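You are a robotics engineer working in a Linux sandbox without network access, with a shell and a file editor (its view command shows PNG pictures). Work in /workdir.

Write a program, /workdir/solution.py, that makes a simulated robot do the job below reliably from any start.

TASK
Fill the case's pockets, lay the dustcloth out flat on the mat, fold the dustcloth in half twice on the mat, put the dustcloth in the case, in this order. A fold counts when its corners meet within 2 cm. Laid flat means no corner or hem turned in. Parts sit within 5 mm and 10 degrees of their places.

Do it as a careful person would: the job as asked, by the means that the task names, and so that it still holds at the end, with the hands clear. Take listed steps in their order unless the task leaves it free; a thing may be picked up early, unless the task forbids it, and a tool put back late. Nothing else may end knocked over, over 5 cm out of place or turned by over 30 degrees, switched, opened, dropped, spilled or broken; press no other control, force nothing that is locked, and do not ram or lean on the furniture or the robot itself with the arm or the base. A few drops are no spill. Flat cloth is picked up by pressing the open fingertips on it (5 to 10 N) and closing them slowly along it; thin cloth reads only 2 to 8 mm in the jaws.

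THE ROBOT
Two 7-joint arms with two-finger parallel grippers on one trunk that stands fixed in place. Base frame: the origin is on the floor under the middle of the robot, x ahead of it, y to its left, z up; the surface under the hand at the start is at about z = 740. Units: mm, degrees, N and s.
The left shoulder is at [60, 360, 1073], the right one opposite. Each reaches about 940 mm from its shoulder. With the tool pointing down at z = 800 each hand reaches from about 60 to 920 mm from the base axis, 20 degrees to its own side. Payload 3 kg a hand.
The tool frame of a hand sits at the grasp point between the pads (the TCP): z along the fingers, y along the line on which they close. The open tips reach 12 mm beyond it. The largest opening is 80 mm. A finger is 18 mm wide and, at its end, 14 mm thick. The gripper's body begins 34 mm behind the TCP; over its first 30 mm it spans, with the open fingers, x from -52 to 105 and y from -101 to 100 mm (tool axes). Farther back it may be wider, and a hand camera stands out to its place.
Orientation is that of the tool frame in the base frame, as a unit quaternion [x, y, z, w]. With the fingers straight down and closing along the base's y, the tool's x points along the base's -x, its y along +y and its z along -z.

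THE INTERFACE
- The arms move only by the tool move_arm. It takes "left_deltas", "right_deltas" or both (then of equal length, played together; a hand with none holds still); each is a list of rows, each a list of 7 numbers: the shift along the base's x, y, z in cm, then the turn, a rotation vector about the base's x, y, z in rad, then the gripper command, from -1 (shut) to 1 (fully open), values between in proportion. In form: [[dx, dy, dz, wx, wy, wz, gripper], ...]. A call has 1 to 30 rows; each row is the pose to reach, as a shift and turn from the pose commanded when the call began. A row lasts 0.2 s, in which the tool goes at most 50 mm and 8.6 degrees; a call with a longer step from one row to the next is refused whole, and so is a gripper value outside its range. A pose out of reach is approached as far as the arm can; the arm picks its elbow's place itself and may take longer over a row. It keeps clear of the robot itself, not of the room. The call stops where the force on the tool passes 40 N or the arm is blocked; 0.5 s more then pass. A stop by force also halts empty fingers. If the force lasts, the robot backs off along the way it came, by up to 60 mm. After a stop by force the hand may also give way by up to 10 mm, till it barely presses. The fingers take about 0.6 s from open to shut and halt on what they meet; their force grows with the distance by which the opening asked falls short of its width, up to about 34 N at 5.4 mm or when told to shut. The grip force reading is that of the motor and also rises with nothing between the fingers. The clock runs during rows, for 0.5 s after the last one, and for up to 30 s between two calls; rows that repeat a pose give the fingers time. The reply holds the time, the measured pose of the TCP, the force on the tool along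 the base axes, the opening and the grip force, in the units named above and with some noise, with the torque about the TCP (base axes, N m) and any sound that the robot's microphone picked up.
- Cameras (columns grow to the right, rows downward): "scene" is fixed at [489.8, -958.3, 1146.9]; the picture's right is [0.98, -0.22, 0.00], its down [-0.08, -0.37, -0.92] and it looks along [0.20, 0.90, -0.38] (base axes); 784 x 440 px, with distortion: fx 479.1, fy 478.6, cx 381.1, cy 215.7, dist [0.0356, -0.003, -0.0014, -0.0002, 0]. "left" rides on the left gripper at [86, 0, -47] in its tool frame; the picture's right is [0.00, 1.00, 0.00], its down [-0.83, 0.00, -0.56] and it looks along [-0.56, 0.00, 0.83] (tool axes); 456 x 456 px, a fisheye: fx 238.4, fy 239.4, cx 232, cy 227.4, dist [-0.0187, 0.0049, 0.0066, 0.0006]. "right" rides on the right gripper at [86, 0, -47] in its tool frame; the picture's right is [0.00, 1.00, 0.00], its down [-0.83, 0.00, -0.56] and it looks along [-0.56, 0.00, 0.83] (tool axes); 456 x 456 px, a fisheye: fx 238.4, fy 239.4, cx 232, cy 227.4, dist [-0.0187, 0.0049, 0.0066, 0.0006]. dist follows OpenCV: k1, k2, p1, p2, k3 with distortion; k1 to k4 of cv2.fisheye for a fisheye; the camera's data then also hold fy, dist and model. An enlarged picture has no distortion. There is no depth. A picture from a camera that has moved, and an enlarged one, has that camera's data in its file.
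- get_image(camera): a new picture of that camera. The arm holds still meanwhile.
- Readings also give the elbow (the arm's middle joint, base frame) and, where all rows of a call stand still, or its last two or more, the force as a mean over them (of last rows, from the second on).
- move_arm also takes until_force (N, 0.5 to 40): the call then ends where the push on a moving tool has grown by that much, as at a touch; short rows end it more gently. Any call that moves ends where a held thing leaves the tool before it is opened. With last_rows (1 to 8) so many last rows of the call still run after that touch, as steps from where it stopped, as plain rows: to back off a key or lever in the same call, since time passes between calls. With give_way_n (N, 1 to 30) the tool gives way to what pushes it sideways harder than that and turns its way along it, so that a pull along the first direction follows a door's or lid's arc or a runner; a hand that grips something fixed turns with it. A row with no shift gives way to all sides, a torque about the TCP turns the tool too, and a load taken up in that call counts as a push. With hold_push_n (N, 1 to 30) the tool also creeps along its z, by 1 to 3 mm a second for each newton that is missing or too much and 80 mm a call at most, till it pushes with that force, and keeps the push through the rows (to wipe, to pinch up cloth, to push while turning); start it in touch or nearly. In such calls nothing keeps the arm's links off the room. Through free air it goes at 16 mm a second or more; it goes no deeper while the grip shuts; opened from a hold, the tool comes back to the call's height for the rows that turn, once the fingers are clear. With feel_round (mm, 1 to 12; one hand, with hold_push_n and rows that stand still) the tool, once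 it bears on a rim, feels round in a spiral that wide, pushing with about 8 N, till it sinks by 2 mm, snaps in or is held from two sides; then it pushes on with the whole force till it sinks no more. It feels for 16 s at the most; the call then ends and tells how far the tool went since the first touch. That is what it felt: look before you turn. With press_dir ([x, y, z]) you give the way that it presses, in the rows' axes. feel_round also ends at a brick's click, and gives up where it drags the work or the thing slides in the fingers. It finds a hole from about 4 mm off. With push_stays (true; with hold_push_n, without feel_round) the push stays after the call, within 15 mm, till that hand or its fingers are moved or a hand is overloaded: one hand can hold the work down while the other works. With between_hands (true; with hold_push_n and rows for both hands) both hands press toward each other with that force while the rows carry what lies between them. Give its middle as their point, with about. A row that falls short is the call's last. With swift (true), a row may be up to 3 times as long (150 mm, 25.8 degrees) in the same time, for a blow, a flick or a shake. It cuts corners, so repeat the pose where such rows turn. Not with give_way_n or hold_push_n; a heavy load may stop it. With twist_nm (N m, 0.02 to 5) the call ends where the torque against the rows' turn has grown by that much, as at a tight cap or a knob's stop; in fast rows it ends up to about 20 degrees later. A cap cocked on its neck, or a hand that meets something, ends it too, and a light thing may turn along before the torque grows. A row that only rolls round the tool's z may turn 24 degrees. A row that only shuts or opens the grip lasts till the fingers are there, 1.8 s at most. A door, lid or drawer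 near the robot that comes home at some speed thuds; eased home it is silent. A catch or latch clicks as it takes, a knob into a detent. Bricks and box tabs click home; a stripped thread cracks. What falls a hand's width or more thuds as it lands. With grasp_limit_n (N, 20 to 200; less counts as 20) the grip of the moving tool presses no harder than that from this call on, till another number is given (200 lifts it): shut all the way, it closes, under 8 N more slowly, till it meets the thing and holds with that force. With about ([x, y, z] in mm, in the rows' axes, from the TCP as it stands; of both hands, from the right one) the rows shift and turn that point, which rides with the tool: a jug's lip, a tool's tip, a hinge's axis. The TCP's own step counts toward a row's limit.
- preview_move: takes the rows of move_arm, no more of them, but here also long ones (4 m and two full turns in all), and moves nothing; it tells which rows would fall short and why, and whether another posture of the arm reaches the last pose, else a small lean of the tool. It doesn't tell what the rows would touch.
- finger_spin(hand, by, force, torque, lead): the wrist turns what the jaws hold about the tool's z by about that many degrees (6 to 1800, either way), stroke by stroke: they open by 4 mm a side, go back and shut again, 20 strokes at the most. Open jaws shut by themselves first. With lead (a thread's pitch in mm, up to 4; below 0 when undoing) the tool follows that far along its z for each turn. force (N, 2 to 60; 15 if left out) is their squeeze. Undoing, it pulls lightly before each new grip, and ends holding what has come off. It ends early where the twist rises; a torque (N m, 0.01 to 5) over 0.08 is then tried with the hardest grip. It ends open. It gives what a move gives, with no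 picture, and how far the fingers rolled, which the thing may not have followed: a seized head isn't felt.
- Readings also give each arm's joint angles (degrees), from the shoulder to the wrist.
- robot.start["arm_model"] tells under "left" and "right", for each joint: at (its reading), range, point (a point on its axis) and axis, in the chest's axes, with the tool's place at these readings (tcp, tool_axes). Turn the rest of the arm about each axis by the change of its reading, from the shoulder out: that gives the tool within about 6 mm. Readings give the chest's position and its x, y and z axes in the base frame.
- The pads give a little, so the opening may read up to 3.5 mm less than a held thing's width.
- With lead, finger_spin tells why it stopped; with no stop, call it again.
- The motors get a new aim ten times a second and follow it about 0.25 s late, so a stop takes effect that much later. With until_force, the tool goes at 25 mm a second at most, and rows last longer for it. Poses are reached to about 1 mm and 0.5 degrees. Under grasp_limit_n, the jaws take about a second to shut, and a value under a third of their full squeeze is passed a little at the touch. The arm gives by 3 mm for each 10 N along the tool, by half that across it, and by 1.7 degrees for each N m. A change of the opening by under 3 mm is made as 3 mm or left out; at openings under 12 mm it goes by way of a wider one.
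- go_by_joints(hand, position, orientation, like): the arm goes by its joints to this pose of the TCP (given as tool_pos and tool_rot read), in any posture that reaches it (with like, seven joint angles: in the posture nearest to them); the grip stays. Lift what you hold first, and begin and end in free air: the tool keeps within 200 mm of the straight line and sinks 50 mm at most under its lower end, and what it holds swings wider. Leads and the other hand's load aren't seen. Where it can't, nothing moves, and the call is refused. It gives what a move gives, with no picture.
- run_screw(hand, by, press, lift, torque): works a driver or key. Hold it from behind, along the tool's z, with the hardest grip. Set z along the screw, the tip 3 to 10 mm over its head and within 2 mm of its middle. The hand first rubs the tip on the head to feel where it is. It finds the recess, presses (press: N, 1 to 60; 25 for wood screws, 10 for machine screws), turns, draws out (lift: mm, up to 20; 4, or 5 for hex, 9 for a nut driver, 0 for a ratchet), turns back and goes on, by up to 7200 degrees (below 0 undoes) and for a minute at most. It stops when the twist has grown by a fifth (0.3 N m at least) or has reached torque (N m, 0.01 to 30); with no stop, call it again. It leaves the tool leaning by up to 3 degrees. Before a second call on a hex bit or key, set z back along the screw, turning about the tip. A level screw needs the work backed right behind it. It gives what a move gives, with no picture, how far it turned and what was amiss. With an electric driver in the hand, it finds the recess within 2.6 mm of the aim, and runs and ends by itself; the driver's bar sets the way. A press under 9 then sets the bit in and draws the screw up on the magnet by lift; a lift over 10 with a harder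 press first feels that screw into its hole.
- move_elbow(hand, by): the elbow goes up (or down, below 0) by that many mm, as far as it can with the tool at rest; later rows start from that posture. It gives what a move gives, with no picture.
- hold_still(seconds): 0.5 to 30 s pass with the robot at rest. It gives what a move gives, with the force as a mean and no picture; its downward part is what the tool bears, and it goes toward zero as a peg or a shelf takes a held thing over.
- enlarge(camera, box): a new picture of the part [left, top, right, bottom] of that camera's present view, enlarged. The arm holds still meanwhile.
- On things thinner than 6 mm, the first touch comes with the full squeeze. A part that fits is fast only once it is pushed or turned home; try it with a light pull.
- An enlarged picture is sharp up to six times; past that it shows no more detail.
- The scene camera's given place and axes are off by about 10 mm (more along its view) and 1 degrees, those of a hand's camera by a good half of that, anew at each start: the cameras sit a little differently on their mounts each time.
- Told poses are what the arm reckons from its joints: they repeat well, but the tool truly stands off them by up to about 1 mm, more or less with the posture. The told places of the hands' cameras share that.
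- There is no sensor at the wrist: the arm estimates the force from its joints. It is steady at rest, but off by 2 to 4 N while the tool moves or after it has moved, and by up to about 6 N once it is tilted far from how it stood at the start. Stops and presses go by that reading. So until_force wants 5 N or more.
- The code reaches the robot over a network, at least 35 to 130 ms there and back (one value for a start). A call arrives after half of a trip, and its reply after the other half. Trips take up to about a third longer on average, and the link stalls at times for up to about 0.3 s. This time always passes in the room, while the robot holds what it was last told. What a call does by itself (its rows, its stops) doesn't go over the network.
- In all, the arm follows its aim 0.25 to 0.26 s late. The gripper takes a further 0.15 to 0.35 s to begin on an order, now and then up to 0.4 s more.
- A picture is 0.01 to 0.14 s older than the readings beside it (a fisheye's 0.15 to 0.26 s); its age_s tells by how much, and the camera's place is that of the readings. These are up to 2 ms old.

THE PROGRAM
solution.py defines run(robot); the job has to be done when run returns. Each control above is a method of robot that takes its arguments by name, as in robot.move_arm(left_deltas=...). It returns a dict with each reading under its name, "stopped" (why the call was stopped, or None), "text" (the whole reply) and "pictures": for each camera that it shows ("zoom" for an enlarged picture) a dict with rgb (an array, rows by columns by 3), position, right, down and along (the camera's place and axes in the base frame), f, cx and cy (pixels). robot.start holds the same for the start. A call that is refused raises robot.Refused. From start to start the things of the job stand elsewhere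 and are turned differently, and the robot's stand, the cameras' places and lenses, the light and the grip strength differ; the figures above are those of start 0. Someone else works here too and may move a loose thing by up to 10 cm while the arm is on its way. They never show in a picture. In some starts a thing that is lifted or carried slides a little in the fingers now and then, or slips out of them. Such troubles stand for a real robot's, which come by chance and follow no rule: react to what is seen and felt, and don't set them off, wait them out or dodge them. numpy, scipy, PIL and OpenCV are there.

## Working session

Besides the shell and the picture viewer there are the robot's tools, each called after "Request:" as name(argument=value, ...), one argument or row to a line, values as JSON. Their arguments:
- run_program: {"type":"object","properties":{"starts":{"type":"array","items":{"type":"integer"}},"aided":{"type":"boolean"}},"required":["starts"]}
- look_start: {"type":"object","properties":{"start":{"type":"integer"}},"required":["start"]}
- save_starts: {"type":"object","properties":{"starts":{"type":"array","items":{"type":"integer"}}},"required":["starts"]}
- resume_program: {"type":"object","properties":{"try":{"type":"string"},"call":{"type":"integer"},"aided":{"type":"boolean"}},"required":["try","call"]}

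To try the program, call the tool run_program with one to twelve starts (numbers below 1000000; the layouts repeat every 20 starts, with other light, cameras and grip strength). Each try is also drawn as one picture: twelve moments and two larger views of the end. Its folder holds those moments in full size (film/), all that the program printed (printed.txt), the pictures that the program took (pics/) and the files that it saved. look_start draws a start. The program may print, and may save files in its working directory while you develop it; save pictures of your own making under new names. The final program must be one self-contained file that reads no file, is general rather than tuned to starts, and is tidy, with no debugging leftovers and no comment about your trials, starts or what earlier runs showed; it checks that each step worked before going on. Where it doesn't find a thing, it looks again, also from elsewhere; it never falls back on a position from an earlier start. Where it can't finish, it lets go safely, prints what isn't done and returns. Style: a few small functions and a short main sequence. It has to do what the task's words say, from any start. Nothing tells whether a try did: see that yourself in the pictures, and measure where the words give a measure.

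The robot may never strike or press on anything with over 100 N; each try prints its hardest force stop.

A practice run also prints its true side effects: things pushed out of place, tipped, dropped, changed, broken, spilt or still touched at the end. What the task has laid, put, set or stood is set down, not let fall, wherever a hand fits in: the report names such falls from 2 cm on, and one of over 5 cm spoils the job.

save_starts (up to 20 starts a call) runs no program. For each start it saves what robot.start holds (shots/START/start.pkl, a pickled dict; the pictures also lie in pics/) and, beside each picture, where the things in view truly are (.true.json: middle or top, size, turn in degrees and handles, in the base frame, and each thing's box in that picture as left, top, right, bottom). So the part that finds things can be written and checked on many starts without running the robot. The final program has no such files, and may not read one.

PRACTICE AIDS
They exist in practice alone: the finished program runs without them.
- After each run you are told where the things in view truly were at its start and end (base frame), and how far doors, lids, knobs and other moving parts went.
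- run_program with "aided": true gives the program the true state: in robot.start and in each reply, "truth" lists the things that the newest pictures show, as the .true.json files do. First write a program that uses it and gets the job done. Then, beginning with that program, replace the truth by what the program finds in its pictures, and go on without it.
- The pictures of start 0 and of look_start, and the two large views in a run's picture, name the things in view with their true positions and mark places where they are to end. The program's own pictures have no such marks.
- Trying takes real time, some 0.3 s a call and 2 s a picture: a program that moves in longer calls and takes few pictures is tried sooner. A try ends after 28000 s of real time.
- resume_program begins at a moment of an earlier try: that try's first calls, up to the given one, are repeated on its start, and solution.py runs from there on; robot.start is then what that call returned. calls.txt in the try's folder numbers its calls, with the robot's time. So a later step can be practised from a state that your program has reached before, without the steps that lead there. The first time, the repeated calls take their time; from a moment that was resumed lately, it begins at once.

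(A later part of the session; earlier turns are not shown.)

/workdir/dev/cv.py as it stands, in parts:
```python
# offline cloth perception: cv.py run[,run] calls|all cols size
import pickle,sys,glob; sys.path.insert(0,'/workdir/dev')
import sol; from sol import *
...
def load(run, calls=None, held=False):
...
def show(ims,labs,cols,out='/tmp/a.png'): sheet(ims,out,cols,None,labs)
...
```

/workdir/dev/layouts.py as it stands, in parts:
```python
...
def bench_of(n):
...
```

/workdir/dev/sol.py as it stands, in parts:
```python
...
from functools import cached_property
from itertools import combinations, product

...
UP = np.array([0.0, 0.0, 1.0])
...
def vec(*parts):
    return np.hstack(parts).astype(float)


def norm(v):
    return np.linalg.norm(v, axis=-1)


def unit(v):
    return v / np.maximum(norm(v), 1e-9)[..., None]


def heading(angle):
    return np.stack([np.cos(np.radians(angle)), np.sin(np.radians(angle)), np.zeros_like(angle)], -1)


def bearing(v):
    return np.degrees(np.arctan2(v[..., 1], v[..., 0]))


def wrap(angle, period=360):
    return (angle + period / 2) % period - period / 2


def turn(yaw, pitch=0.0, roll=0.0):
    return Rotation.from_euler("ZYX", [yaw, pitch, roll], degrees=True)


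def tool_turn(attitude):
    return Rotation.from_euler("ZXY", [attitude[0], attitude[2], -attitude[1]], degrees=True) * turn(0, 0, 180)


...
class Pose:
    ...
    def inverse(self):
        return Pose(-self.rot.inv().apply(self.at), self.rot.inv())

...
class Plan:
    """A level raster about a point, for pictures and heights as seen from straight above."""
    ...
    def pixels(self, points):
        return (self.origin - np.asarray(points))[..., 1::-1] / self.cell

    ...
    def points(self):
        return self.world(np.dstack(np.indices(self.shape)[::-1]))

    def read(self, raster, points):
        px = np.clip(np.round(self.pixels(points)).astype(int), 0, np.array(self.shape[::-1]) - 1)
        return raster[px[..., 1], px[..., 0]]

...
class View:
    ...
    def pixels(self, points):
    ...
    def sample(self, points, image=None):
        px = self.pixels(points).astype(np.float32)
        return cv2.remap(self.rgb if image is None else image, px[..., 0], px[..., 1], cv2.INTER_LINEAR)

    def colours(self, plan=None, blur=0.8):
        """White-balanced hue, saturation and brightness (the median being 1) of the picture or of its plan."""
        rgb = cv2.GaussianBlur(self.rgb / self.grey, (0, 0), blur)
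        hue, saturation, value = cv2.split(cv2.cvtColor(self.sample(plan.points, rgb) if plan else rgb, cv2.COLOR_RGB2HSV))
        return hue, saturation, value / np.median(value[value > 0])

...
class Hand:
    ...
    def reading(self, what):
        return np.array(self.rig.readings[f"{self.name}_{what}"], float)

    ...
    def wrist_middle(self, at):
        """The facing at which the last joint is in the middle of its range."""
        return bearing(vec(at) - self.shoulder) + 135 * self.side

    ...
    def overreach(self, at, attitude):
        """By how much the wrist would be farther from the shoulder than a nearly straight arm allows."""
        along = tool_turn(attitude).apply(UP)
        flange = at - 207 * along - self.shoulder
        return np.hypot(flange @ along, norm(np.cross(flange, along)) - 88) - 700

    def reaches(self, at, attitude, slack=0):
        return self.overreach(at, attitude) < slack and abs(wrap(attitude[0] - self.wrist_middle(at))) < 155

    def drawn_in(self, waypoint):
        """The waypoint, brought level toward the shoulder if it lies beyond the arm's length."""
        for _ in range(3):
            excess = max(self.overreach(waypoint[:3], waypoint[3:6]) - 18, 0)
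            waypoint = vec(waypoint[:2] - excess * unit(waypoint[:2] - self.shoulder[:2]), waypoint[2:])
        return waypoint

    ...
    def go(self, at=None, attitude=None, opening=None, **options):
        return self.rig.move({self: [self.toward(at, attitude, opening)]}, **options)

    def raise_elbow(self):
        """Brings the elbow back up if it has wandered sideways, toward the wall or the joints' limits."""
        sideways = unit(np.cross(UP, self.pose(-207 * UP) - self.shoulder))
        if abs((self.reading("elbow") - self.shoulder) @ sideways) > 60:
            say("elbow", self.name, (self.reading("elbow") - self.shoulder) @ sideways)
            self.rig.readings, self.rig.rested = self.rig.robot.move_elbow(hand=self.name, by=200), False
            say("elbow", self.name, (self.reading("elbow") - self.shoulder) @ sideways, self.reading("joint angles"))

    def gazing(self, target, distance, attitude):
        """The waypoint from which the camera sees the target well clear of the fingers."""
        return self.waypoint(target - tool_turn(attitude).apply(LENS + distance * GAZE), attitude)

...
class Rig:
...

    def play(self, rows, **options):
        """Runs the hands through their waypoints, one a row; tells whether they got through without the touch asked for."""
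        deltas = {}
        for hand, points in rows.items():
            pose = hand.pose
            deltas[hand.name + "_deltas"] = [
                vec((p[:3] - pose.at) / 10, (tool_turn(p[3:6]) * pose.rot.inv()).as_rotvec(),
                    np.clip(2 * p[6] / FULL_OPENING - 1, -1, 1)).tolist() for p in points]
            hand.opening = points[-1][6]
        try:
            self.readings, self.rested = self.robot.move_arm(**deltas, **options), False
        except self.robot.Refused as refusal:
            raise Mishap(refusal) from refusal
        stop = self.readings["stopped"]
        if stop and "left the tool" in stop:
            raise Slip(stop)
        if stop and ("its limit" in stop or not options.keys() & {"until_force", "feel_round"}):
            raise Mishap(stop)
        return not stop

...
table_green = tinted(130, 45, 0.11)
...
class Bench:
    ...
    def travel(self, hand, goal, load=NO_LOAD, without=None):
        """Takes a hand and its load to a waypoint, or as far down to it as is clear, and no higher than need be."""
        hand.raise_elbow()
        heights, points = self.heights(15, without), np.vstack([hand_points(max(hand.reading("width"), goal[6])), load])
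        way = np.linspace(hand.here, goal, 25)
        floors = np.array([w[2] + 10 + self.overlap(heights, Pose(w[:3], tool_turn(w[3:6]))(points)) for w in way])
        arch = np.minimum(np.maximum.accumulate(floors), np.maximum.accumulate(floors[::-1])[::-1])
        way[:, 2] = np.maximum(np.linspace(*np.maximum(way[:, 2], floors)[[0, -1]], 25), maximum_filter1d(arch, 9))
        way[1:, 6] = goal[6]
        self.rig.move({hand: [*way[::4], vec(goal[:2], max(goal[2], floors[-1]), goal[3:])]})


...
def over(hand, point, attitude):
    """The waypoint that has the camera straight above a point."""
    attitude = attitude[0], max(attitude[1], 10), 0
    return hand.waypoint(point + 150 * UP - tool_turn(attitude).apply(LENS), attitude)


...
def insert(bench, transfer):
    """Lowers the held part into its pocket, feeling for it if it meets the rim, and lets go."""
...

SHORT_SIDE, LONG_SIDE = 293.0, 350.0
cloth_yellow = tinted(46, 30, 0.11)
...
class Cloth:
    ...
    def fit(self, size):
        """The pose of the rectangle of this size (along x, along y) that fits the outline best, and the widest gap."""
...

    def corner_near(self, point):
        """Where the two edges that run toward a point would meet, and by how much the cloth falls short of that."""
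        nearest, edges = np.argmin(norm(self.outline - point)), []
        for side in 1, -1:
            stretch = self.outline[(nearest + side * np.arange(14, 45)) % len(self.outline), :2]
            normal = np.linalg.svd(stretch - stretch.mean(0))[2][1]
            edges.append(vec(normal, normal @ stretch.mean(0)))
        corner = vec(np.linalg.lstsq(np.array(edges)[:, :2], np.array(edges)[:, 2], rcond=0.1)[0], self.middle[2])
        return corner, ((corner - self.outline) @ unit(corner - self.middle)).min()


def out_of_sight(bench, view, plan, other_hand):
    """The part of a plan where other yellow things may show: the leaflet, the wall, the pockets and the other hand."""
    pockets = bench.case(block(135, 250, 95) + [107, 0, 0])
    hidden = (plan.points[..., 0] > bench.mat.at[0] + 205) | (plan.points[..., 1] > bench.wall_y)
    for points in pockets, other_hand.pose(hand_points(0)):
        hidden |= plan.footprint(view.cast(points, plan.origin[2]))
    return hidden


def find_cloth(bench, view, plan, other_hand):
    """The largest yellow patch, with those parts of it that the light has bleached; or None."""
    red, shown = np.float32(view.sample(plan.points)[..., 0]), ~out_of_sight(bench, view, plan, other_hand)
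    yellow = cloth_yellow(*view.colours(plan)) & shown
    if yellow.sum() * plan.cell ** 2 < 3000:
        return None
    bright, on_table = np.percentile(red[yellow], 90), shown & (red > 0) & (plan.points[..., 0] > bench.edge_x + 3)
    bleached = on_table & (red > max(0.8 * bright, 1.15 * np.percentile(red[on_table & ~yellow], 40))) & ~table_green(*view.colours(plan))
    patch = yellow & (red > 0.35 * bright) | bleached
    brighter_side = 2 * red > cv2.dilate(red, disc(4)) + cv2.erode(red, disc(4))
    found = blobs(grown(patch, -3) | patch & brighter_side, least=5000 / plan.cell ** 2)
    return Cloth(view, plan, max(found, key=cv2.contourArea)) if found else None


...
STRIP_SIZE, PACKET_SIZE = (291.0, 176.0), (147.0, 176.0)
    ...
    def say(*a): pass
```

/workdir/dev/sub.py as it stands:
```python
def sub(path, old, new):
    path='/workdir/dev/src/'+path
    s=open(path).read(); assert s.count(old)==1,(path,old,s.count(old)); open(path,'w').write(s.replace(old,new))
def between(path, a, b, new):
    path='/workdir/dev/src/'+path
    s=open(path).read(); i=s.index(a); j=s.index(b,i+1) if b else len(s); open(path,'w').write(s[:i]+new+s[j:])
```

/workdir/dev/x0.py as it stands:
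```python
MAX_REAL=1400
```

View /tmp/a.png

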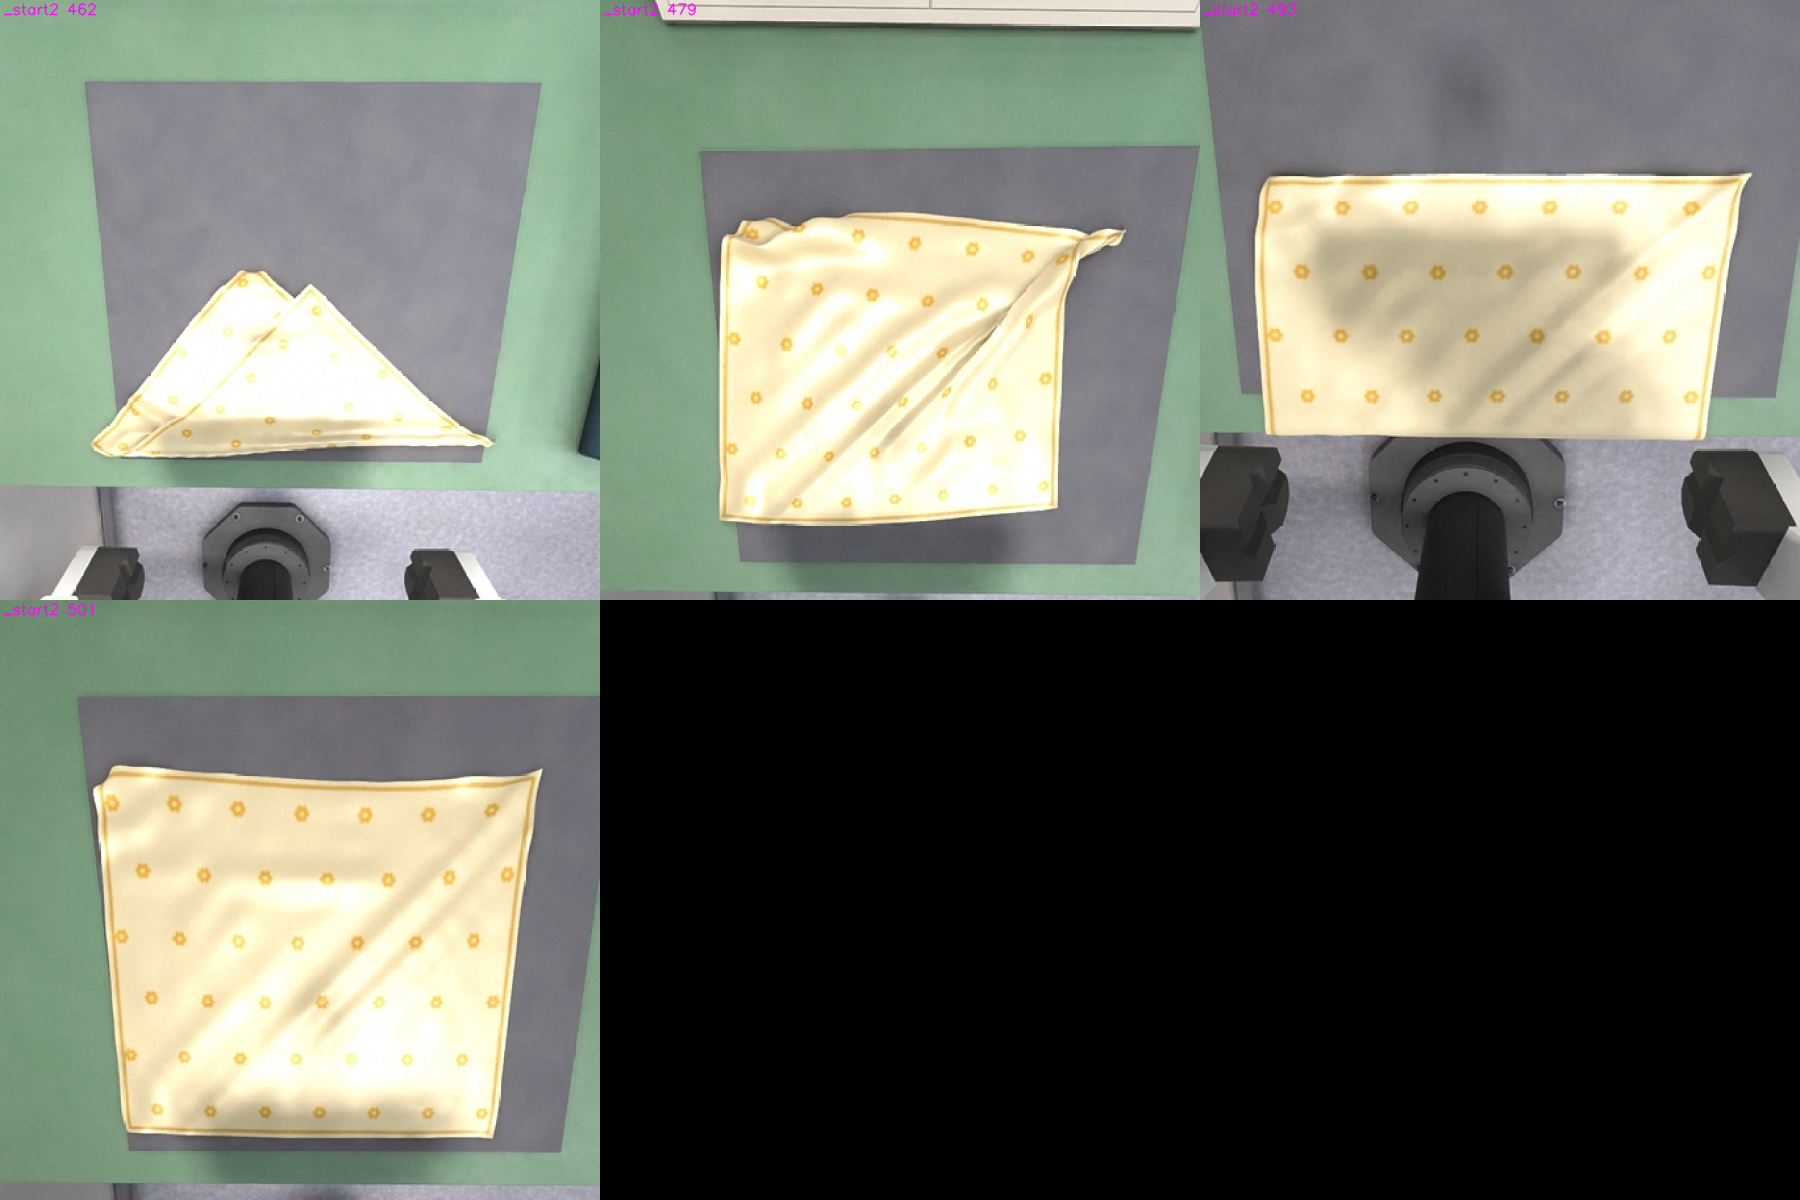

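```bash
cd /workdir && python3 - <<'EOF'
import sys; sys.path.insert(0,'/workdir/dev')
from sub import *
# ---- core
between('10_core.py','''    def reaches(self''','''    def drawn_in''','''    def wrist_bend(self, at, attitude):
        """By how much the fingers would point below the forearm's line, with the elbow up. Near zero the wrist may flip over."""
        along = tool_turn(attitude).apply(UP)
        flange = at - 207 * along - self.shoulder
        lean = np.arctan2(along[:2] @ unit(flange[:2]), -along[2])
        out, up = norm(flange[:2]) - 88 * np.cos(lean), flange[2] - 88 * np.sin(lean)
        span = np.hypot(out, up)
        return 78 - np.degrees(lean - np.arctan2(up, out) + np.arccos(min((span ** 2 + 393 ** 2 - 327 ** 2) / (2 * 393 * span), 1)))

    def reaches(self, at, attitude, slack=0, bend=-25):
        return (self.overreach(at, attitude) < slack and self.wrist_bend(at, attitude) > bend
                and abs(wrap(attitude[0] - self.wrist_middle(at))) < 155)

''')
between('10_core.py','''    def raise_elbow''','''    def gazing''','''    def untwist(self):
        """Lifts the hand and turns its flipped wrist back into the usual posture."""
        with suppress(Mishap):
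            self.go(vec(self.pose.at[:2], max(self.pose.at[2], 950)))
        goal = vec(620, 200 * self.side, 1050)
        way = bearing(goal - self.shoulder)
        self.rig.attempt("go_by_joints", hand=self.name, position=goal.tolist(), like=[way, 10, 0, 115, 0, 55, -45 + 60 * self.side],
                         orientation=tool_turn((way + 75 * self.side, 0, 0)).as_quat().tolist())

    def mend_posture(self):
        """Undoes a flip of the wrist, and brings the elbow back up if it has wandered toward the wall or the joints' limits."""
        if abs(self.reading("joint angles")[4]) > 125:
            say("untwist", self.name, self.pose.at, self.reading("joint angles"))
            self.untwist()
            say("untwist", self.name, self.pose.at, self.reading("joint angles"))
        sideways = unit(np.cross(UP, self.pose(-207 * UP) - self.shoulder))
        if abs((self.reading("elbow") - self.shoulder) @ sideways) > 60:
            self.rig.attempt("move_elbow", hand=self.name, by=200)
            say("elbow", self.name, (self.reading("elbow") - self.shoulder) @ sideways, self.reading("joint angles"))

''')
sub('10_core.py','''    def play(self, rows''','''    def attempt(self, control, **arguments):
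        """Makes a move that the robot is free to refuse."""
        with suppress(self.robot.Refused):
            self.readings, self.rested = getattr(self.robot, control)(**arguments), False

    def play(self, rows''')
sub('30_bench.py','hand.raise_elbow()','hand.mend_posture()')
sub('45_hold.py','hand.raise_elbow()','hand.mend_posture()')
# ---- sight
between('50_sight.py','''    def corner_near''','''

def out_of_sight''','''    def corner(self, way):
        """The middle of the corner that points in a compass direction, and how broadly its tip is cut off."""
        depth = self.outline @ heading(way)
        tip = self.outline[depth > depth.max() - 4]
        return tip.mean(0), np.ptp(tip @ heading(way + 90)) - 8

    def stagger(self, way):
        """How far the uppermost layer's corner lies back from the outline's corner that points in a compass direction."""
        corner, _ = self.corner(way)
        nearby, setbacks = self.outline[norm(self.outline - corner) < 35], []
        depths, steps = np.arange(50.0), np.arange(20, 100, 2.0)
        for along, inward in permutations(-heading(vec(way + 45, way - 45))):
            start = (nearby @ along).min() * along + (nearby @ inward).min() * inward
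            across = depths[:, None, None] + np.linspace(-0.3, 0.3, 31)[:, None] * steps
            share = self.plan.read(self.stripes, start + steps[:, None] * along + across[..., None] * inward).mean(2).max(1)
            stripes = depths[(share == maximum_filter1d(share, 7)) & (share > 0.55)]
            setbacks.append(stripes.max(initial=STRIPE_INSET) - STRIPE_INSET)
        say("stagger", vec(setbacks))
        return norm(setbacks)
''')
sub('50_sight.py','SHORT_SIDE, LONG_SIDE = 293.0, 350.0','SHORT_SIDE, LONG_SIDE, STRIPE_INSET = 293.0, 350.0, 6.0')
sub('50_sight.py','''    bright, on_table = np.percentile(red[yellow], 90), shown & (red > 0) & (plan.points[..., 0] > bench.edge_x + 3)
    bleached = on_table & (red > max(0.8 * bright, 1.15 * np.percentile(red[on_table & ~yellow], 40))) & ~table_green(*view.colours(plan))
''','''    on_table = shown & (red > 0) & (plan.points[..., 0] > bench.edge_x + 3)
    bright, dull = np.percentile(red[yellow], 90), np.percentile(vec(red[on_table & ~yellow], 0), 40)
    bleached = on_table & (red > max(0.8 * bright, 1.15 * dull)) & ~table_green(*view.colours(plan))
''')
sub('10_core.py','import combinations, product','import combinations, permutations, product')
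EOF
python3 dev/build.py dev/x0.py; cat > dev/stag.py <<'EOF'
import sys; sys.path.insert(0,'/workdir/dev')
from cv import *
import sol
np.set_printoptions(suppress=True,precision=1,linewidth=200)
ims=[];labs=[]
last=[]
sol.say=lambda *a: last.append(a[1])
for run in sys.argv[1].split(','):
    for s,bench,cloth,c in load(run):
        side=-1 if bench.mat.at[1]<0 else 1
        if c is None: continue
        g=sorted(norm(c[i]-c[j]) for i,j in combinations(range(4),2))
        if g[-1]<60:
            pose,gap=cloth.fit(PACKET_SIZE); yaw=pose.yaw if abs(pose.yaw)<45 else pose.yaw%180; true=g[-1]
            excess = np.ptp(pose.inverse()(cloth.outline), axis=0)[:2] - PACKET_SIZE; cc=c
        elif g[1]<40 and g[2]>250:
            pose,gap=cloth.fit(STRIP_SIZE); yaw=pose.yaw; cc=c[c[:,0]>700]; true=norm(cc[0]-cc[1]); excess=np.ptp(pose.inverse()(cloth.outline), axis=0)[:2] - STRIP_SIZE
        else: continue
        st=cloth.stagger(yaw-45*side); corner=cloth.corner(yaw-45*side)[0]
        print(run,s['call'],'true %.0f'%true,'stagger %.0f'%st,last[-1],'gap %.1f'%gap,'excess',excess,((cc-corner)@turn(yaw).as_matrix()).round().astype(int)[:,:2].tolist())
        plan=Plan(corner-50*heading(yaw-45*side),75,75,0.5); im=np.ascontiguousarray(cloth.view.sample(plan.points))
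        im[cloth.plan.read(cloth.stripes,plan.points)>0.5,1]//=2
        for p in cc: cv2.drawMarker(im,tuple(int(v) for v in plan.pixels(p)),(0,0,255),0,8)
        ims.append(im); labs.append(f"{run[:3]}_{run[9:]} {s['call']} t{true:.0f} s{st:.0f}")
show(ims[:42],labs,6)
EOF
python3 dev/stag.py 113_start0,113_start3,113_start4,113_start11,113_start12,112_start7,114_start0,115_start0,116_start0,117_start0,118_start0,119_start0,120_start0,121_start0
python3 - <<'EOF'
import sys; sys.path.insert(0,'/workdir/dev')
from layouts import *
b=bench_of(0); h=b.rig.right
for at,att in [((700,-100,770),(20,50,0)),((813,-400,800),(0,70,0)),((541,-215,752),(0,10,0)),((541,-215,752),(0,22,0)),((537,57,752),(0,20,0)),((583,-206,1012),(180,0,0))]: print(at,att,h.wrist_bend(vec(at),att))
EOF
```

```text
113_start0 283 true 2 stagger 1 [1. 1.] gap 6.6 excess [1.4 4.4] [[4, 2], [2, 1]]
113_start0 301 true 9 stagger 7 [7. 2.] gap 3.3 excess [5.1 5.2] [[2, 4], [1, 2], [5, -2], [-1, 2]]
113_start0 314 true 18 stagger 20 [20.  1.] gap 6.2 excess [8.4 6.3] [[0, 1], [0, -1], [1, -4], [-15, 2]]
113_start3 321 true 4 stagger 1 [1. 0.] gap 5.9 excess [1.3 4.3] [[4, 2], [0, 2]]
113_start3 340 true 10 stagger 9 [9. 1.] gap 4.1 excess [7. 7.] [[-1, 1], [-1, -1], [4, -2], [-3, 2]]
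113_start3 353 true 17 stagger 20 [20.  0.] gap 6.0 excess [7.1 8.3] [[0, 0], [0, -2], [1, -2], [-15, 3]]
113_start4 315 true 2 stagger 1 [1. 1.] gap 7.9 excess [-3.9  4.1] [[3, 0], [2, 1]]
113_start4 334 true 12 stagger 14 [14.  0.] gap 4.8 excess [9.3 5.7] [[-1, -1], [3, -1], [6, -1], [-5, 2]]
113_start4 347 true 20 stagger 24 [22. 10.] gap 8.8 excess [8.7 7.1] [[0, -2], [2, -1], [1, -1], [-17, 2]]
113_start11 323 true 5 stagger 3 [2. 2.] gap 8.3 excess [11.8  4.8] [[2, -1], [-3, 0]]
113_start11 331 true 5 stagger 3 [2. 2.] gap 7.6 excess [11.1  3.9] [[3, -1], [-2, 0]]
113_start11 439 true 19 stagger 19 [19.  0.] gap 9.1 excess [13.7  3.5] [[4, 0], [5, 19]]
113_start11 458 true 21 stagger 9 [3. 9.] gap 5.9 excess [7.5 7.2] [[2, 0], [1, 4], [5, 1], [10, 19]]
113_start11 471 true 39 stagger 33 [ 6. 32.] gap 7.2 excess [12.4  8.3] [[-30, -5], [-29, -2], [3, -1], [-8, 12]]
113_start12 334 true 4 stagger 3 [2. 2.] gap 9.1 excess [2. 5.] [[-2, 3], [1, 0]]
113_start12 353 true 14 stagger 8 [3. 7.] gap 5.2 excess [ 6.2 10.1] [[-11, -2], [-10, -6], [-4, -1], [3, -2]]
113_start12 366 true 30 stagger 30 [ 0. 30.] gap 12.0 excess [16.   8.7] [[-2, -1], [-1, -3], [-26, -8], [2, 1]]
113_start12 374 true 30 stagger 30 [ 0. 30.] gap 12.3 excess [16.1  8.7] [[-2, -1], [-1, -4], [-26, -8], [2, 0]]
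112_start7 349 true 7 stagger 2 [2. 1.] gap 6.1 excess [6.3 4.7] [[5, 1], [-2, 3]]
112_start7 350 true 7 stagger 0 [0. 0.] gap 87.1 excess [-155.   -37.5] [[81, 27], [74, 29]]
112_start7 368 true 14 stagger 9 [5. 7.] gap 5.0 excess [6.9 9.5] [[-4, 7], [-5, 4], [2, -2], [6, -2]]
112_start7 369 true 14 stagger 0 [0. 0.] gap 46.0 excess [ -7.8 -45. ] [[26, -132], [23, -131], [17, -138], [17, -142]]
112_start7 389 true 10 stagger 6 [5. 3.] gap 4.1 excess [6.1 6.3] [[0, 1], [-2, 0], [-1, -5], [4, -6]]
112_start7 390 true 10 stagger 0 [0. 0.] gap 45.8 excess [ -6.  -44.7] [[5, 25], [3, 24], [4, 19], [9, 18]]
114_start0 298 true 9 stagger 6 [6. 1.] gap 3.5 excess [5.1 5.7] [[2, 4], [1, 2], [5, -2], [-1, 2]]
114_start0 317 true 18 stagger 19 [19.  0.] gap 5.8 excess [7. 5.] [[0, 1], [0, -2], [2, -5], [-14, 2]]
115_start0 308 true 40 stagger 42 [41.  8.] gap 16.2 excess [25.2  9.6] [[-5, 4], [0, -1], [0, -7], [-37, 6]]
116_start0 307 true 16 stagger 17 [17.  1.] gap 4.2 excess [6.8 7.7] [[-3, 2], [0, -2], [1, -6], [-12, 0]]
117_start0 307 true 7 stagger 3 [3. 1.] gap 3.8 excess [6.1 5.8] [[-6, -1], [-5, -4], [-3, -5], [-3, -3]]
118_start0 307 true 41 stagger 43 [43.  6.] gap 16.2 excess [23.9  9.4] [[-5, 2], [-2, -2], [-1, -8], [-40, 6]]
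119_start0 307 true 18 stagger 22 [20.  9.] gap 7.3 excess [ 7. 10.] [[-4, 1], [-2, -2], [-1, -5], [-18, 1]]
120_start0 307 true 8 stagger 3 [3. 1.] gap 4.4 excess [6.2 7.5] [[-5, 0], [-5, -4], [-2, -7], [-3, -5]]
121_start0 307 true 10 stagger 10 [10.  2.] gap 4.1 excess [7.1 6. ] [[-4, -1], [-3, -2], [-1, -5], [-9, -5]]
(700, -100, 770) (20, 50, 0) -36.28830587084282
(813, -400, 800) (0, 70, 0) -50.26136833391325
(541, -215, 752) (0, 10, 0) 0.9724732649099224
(541, -215, 752) (0, 22, 0) -17.550928793366495
(537, 57, 752) (0, 20, 0) 8.062563939561315
(583, -206, 1012) (180, 0, 0) 53.173966909901814
```

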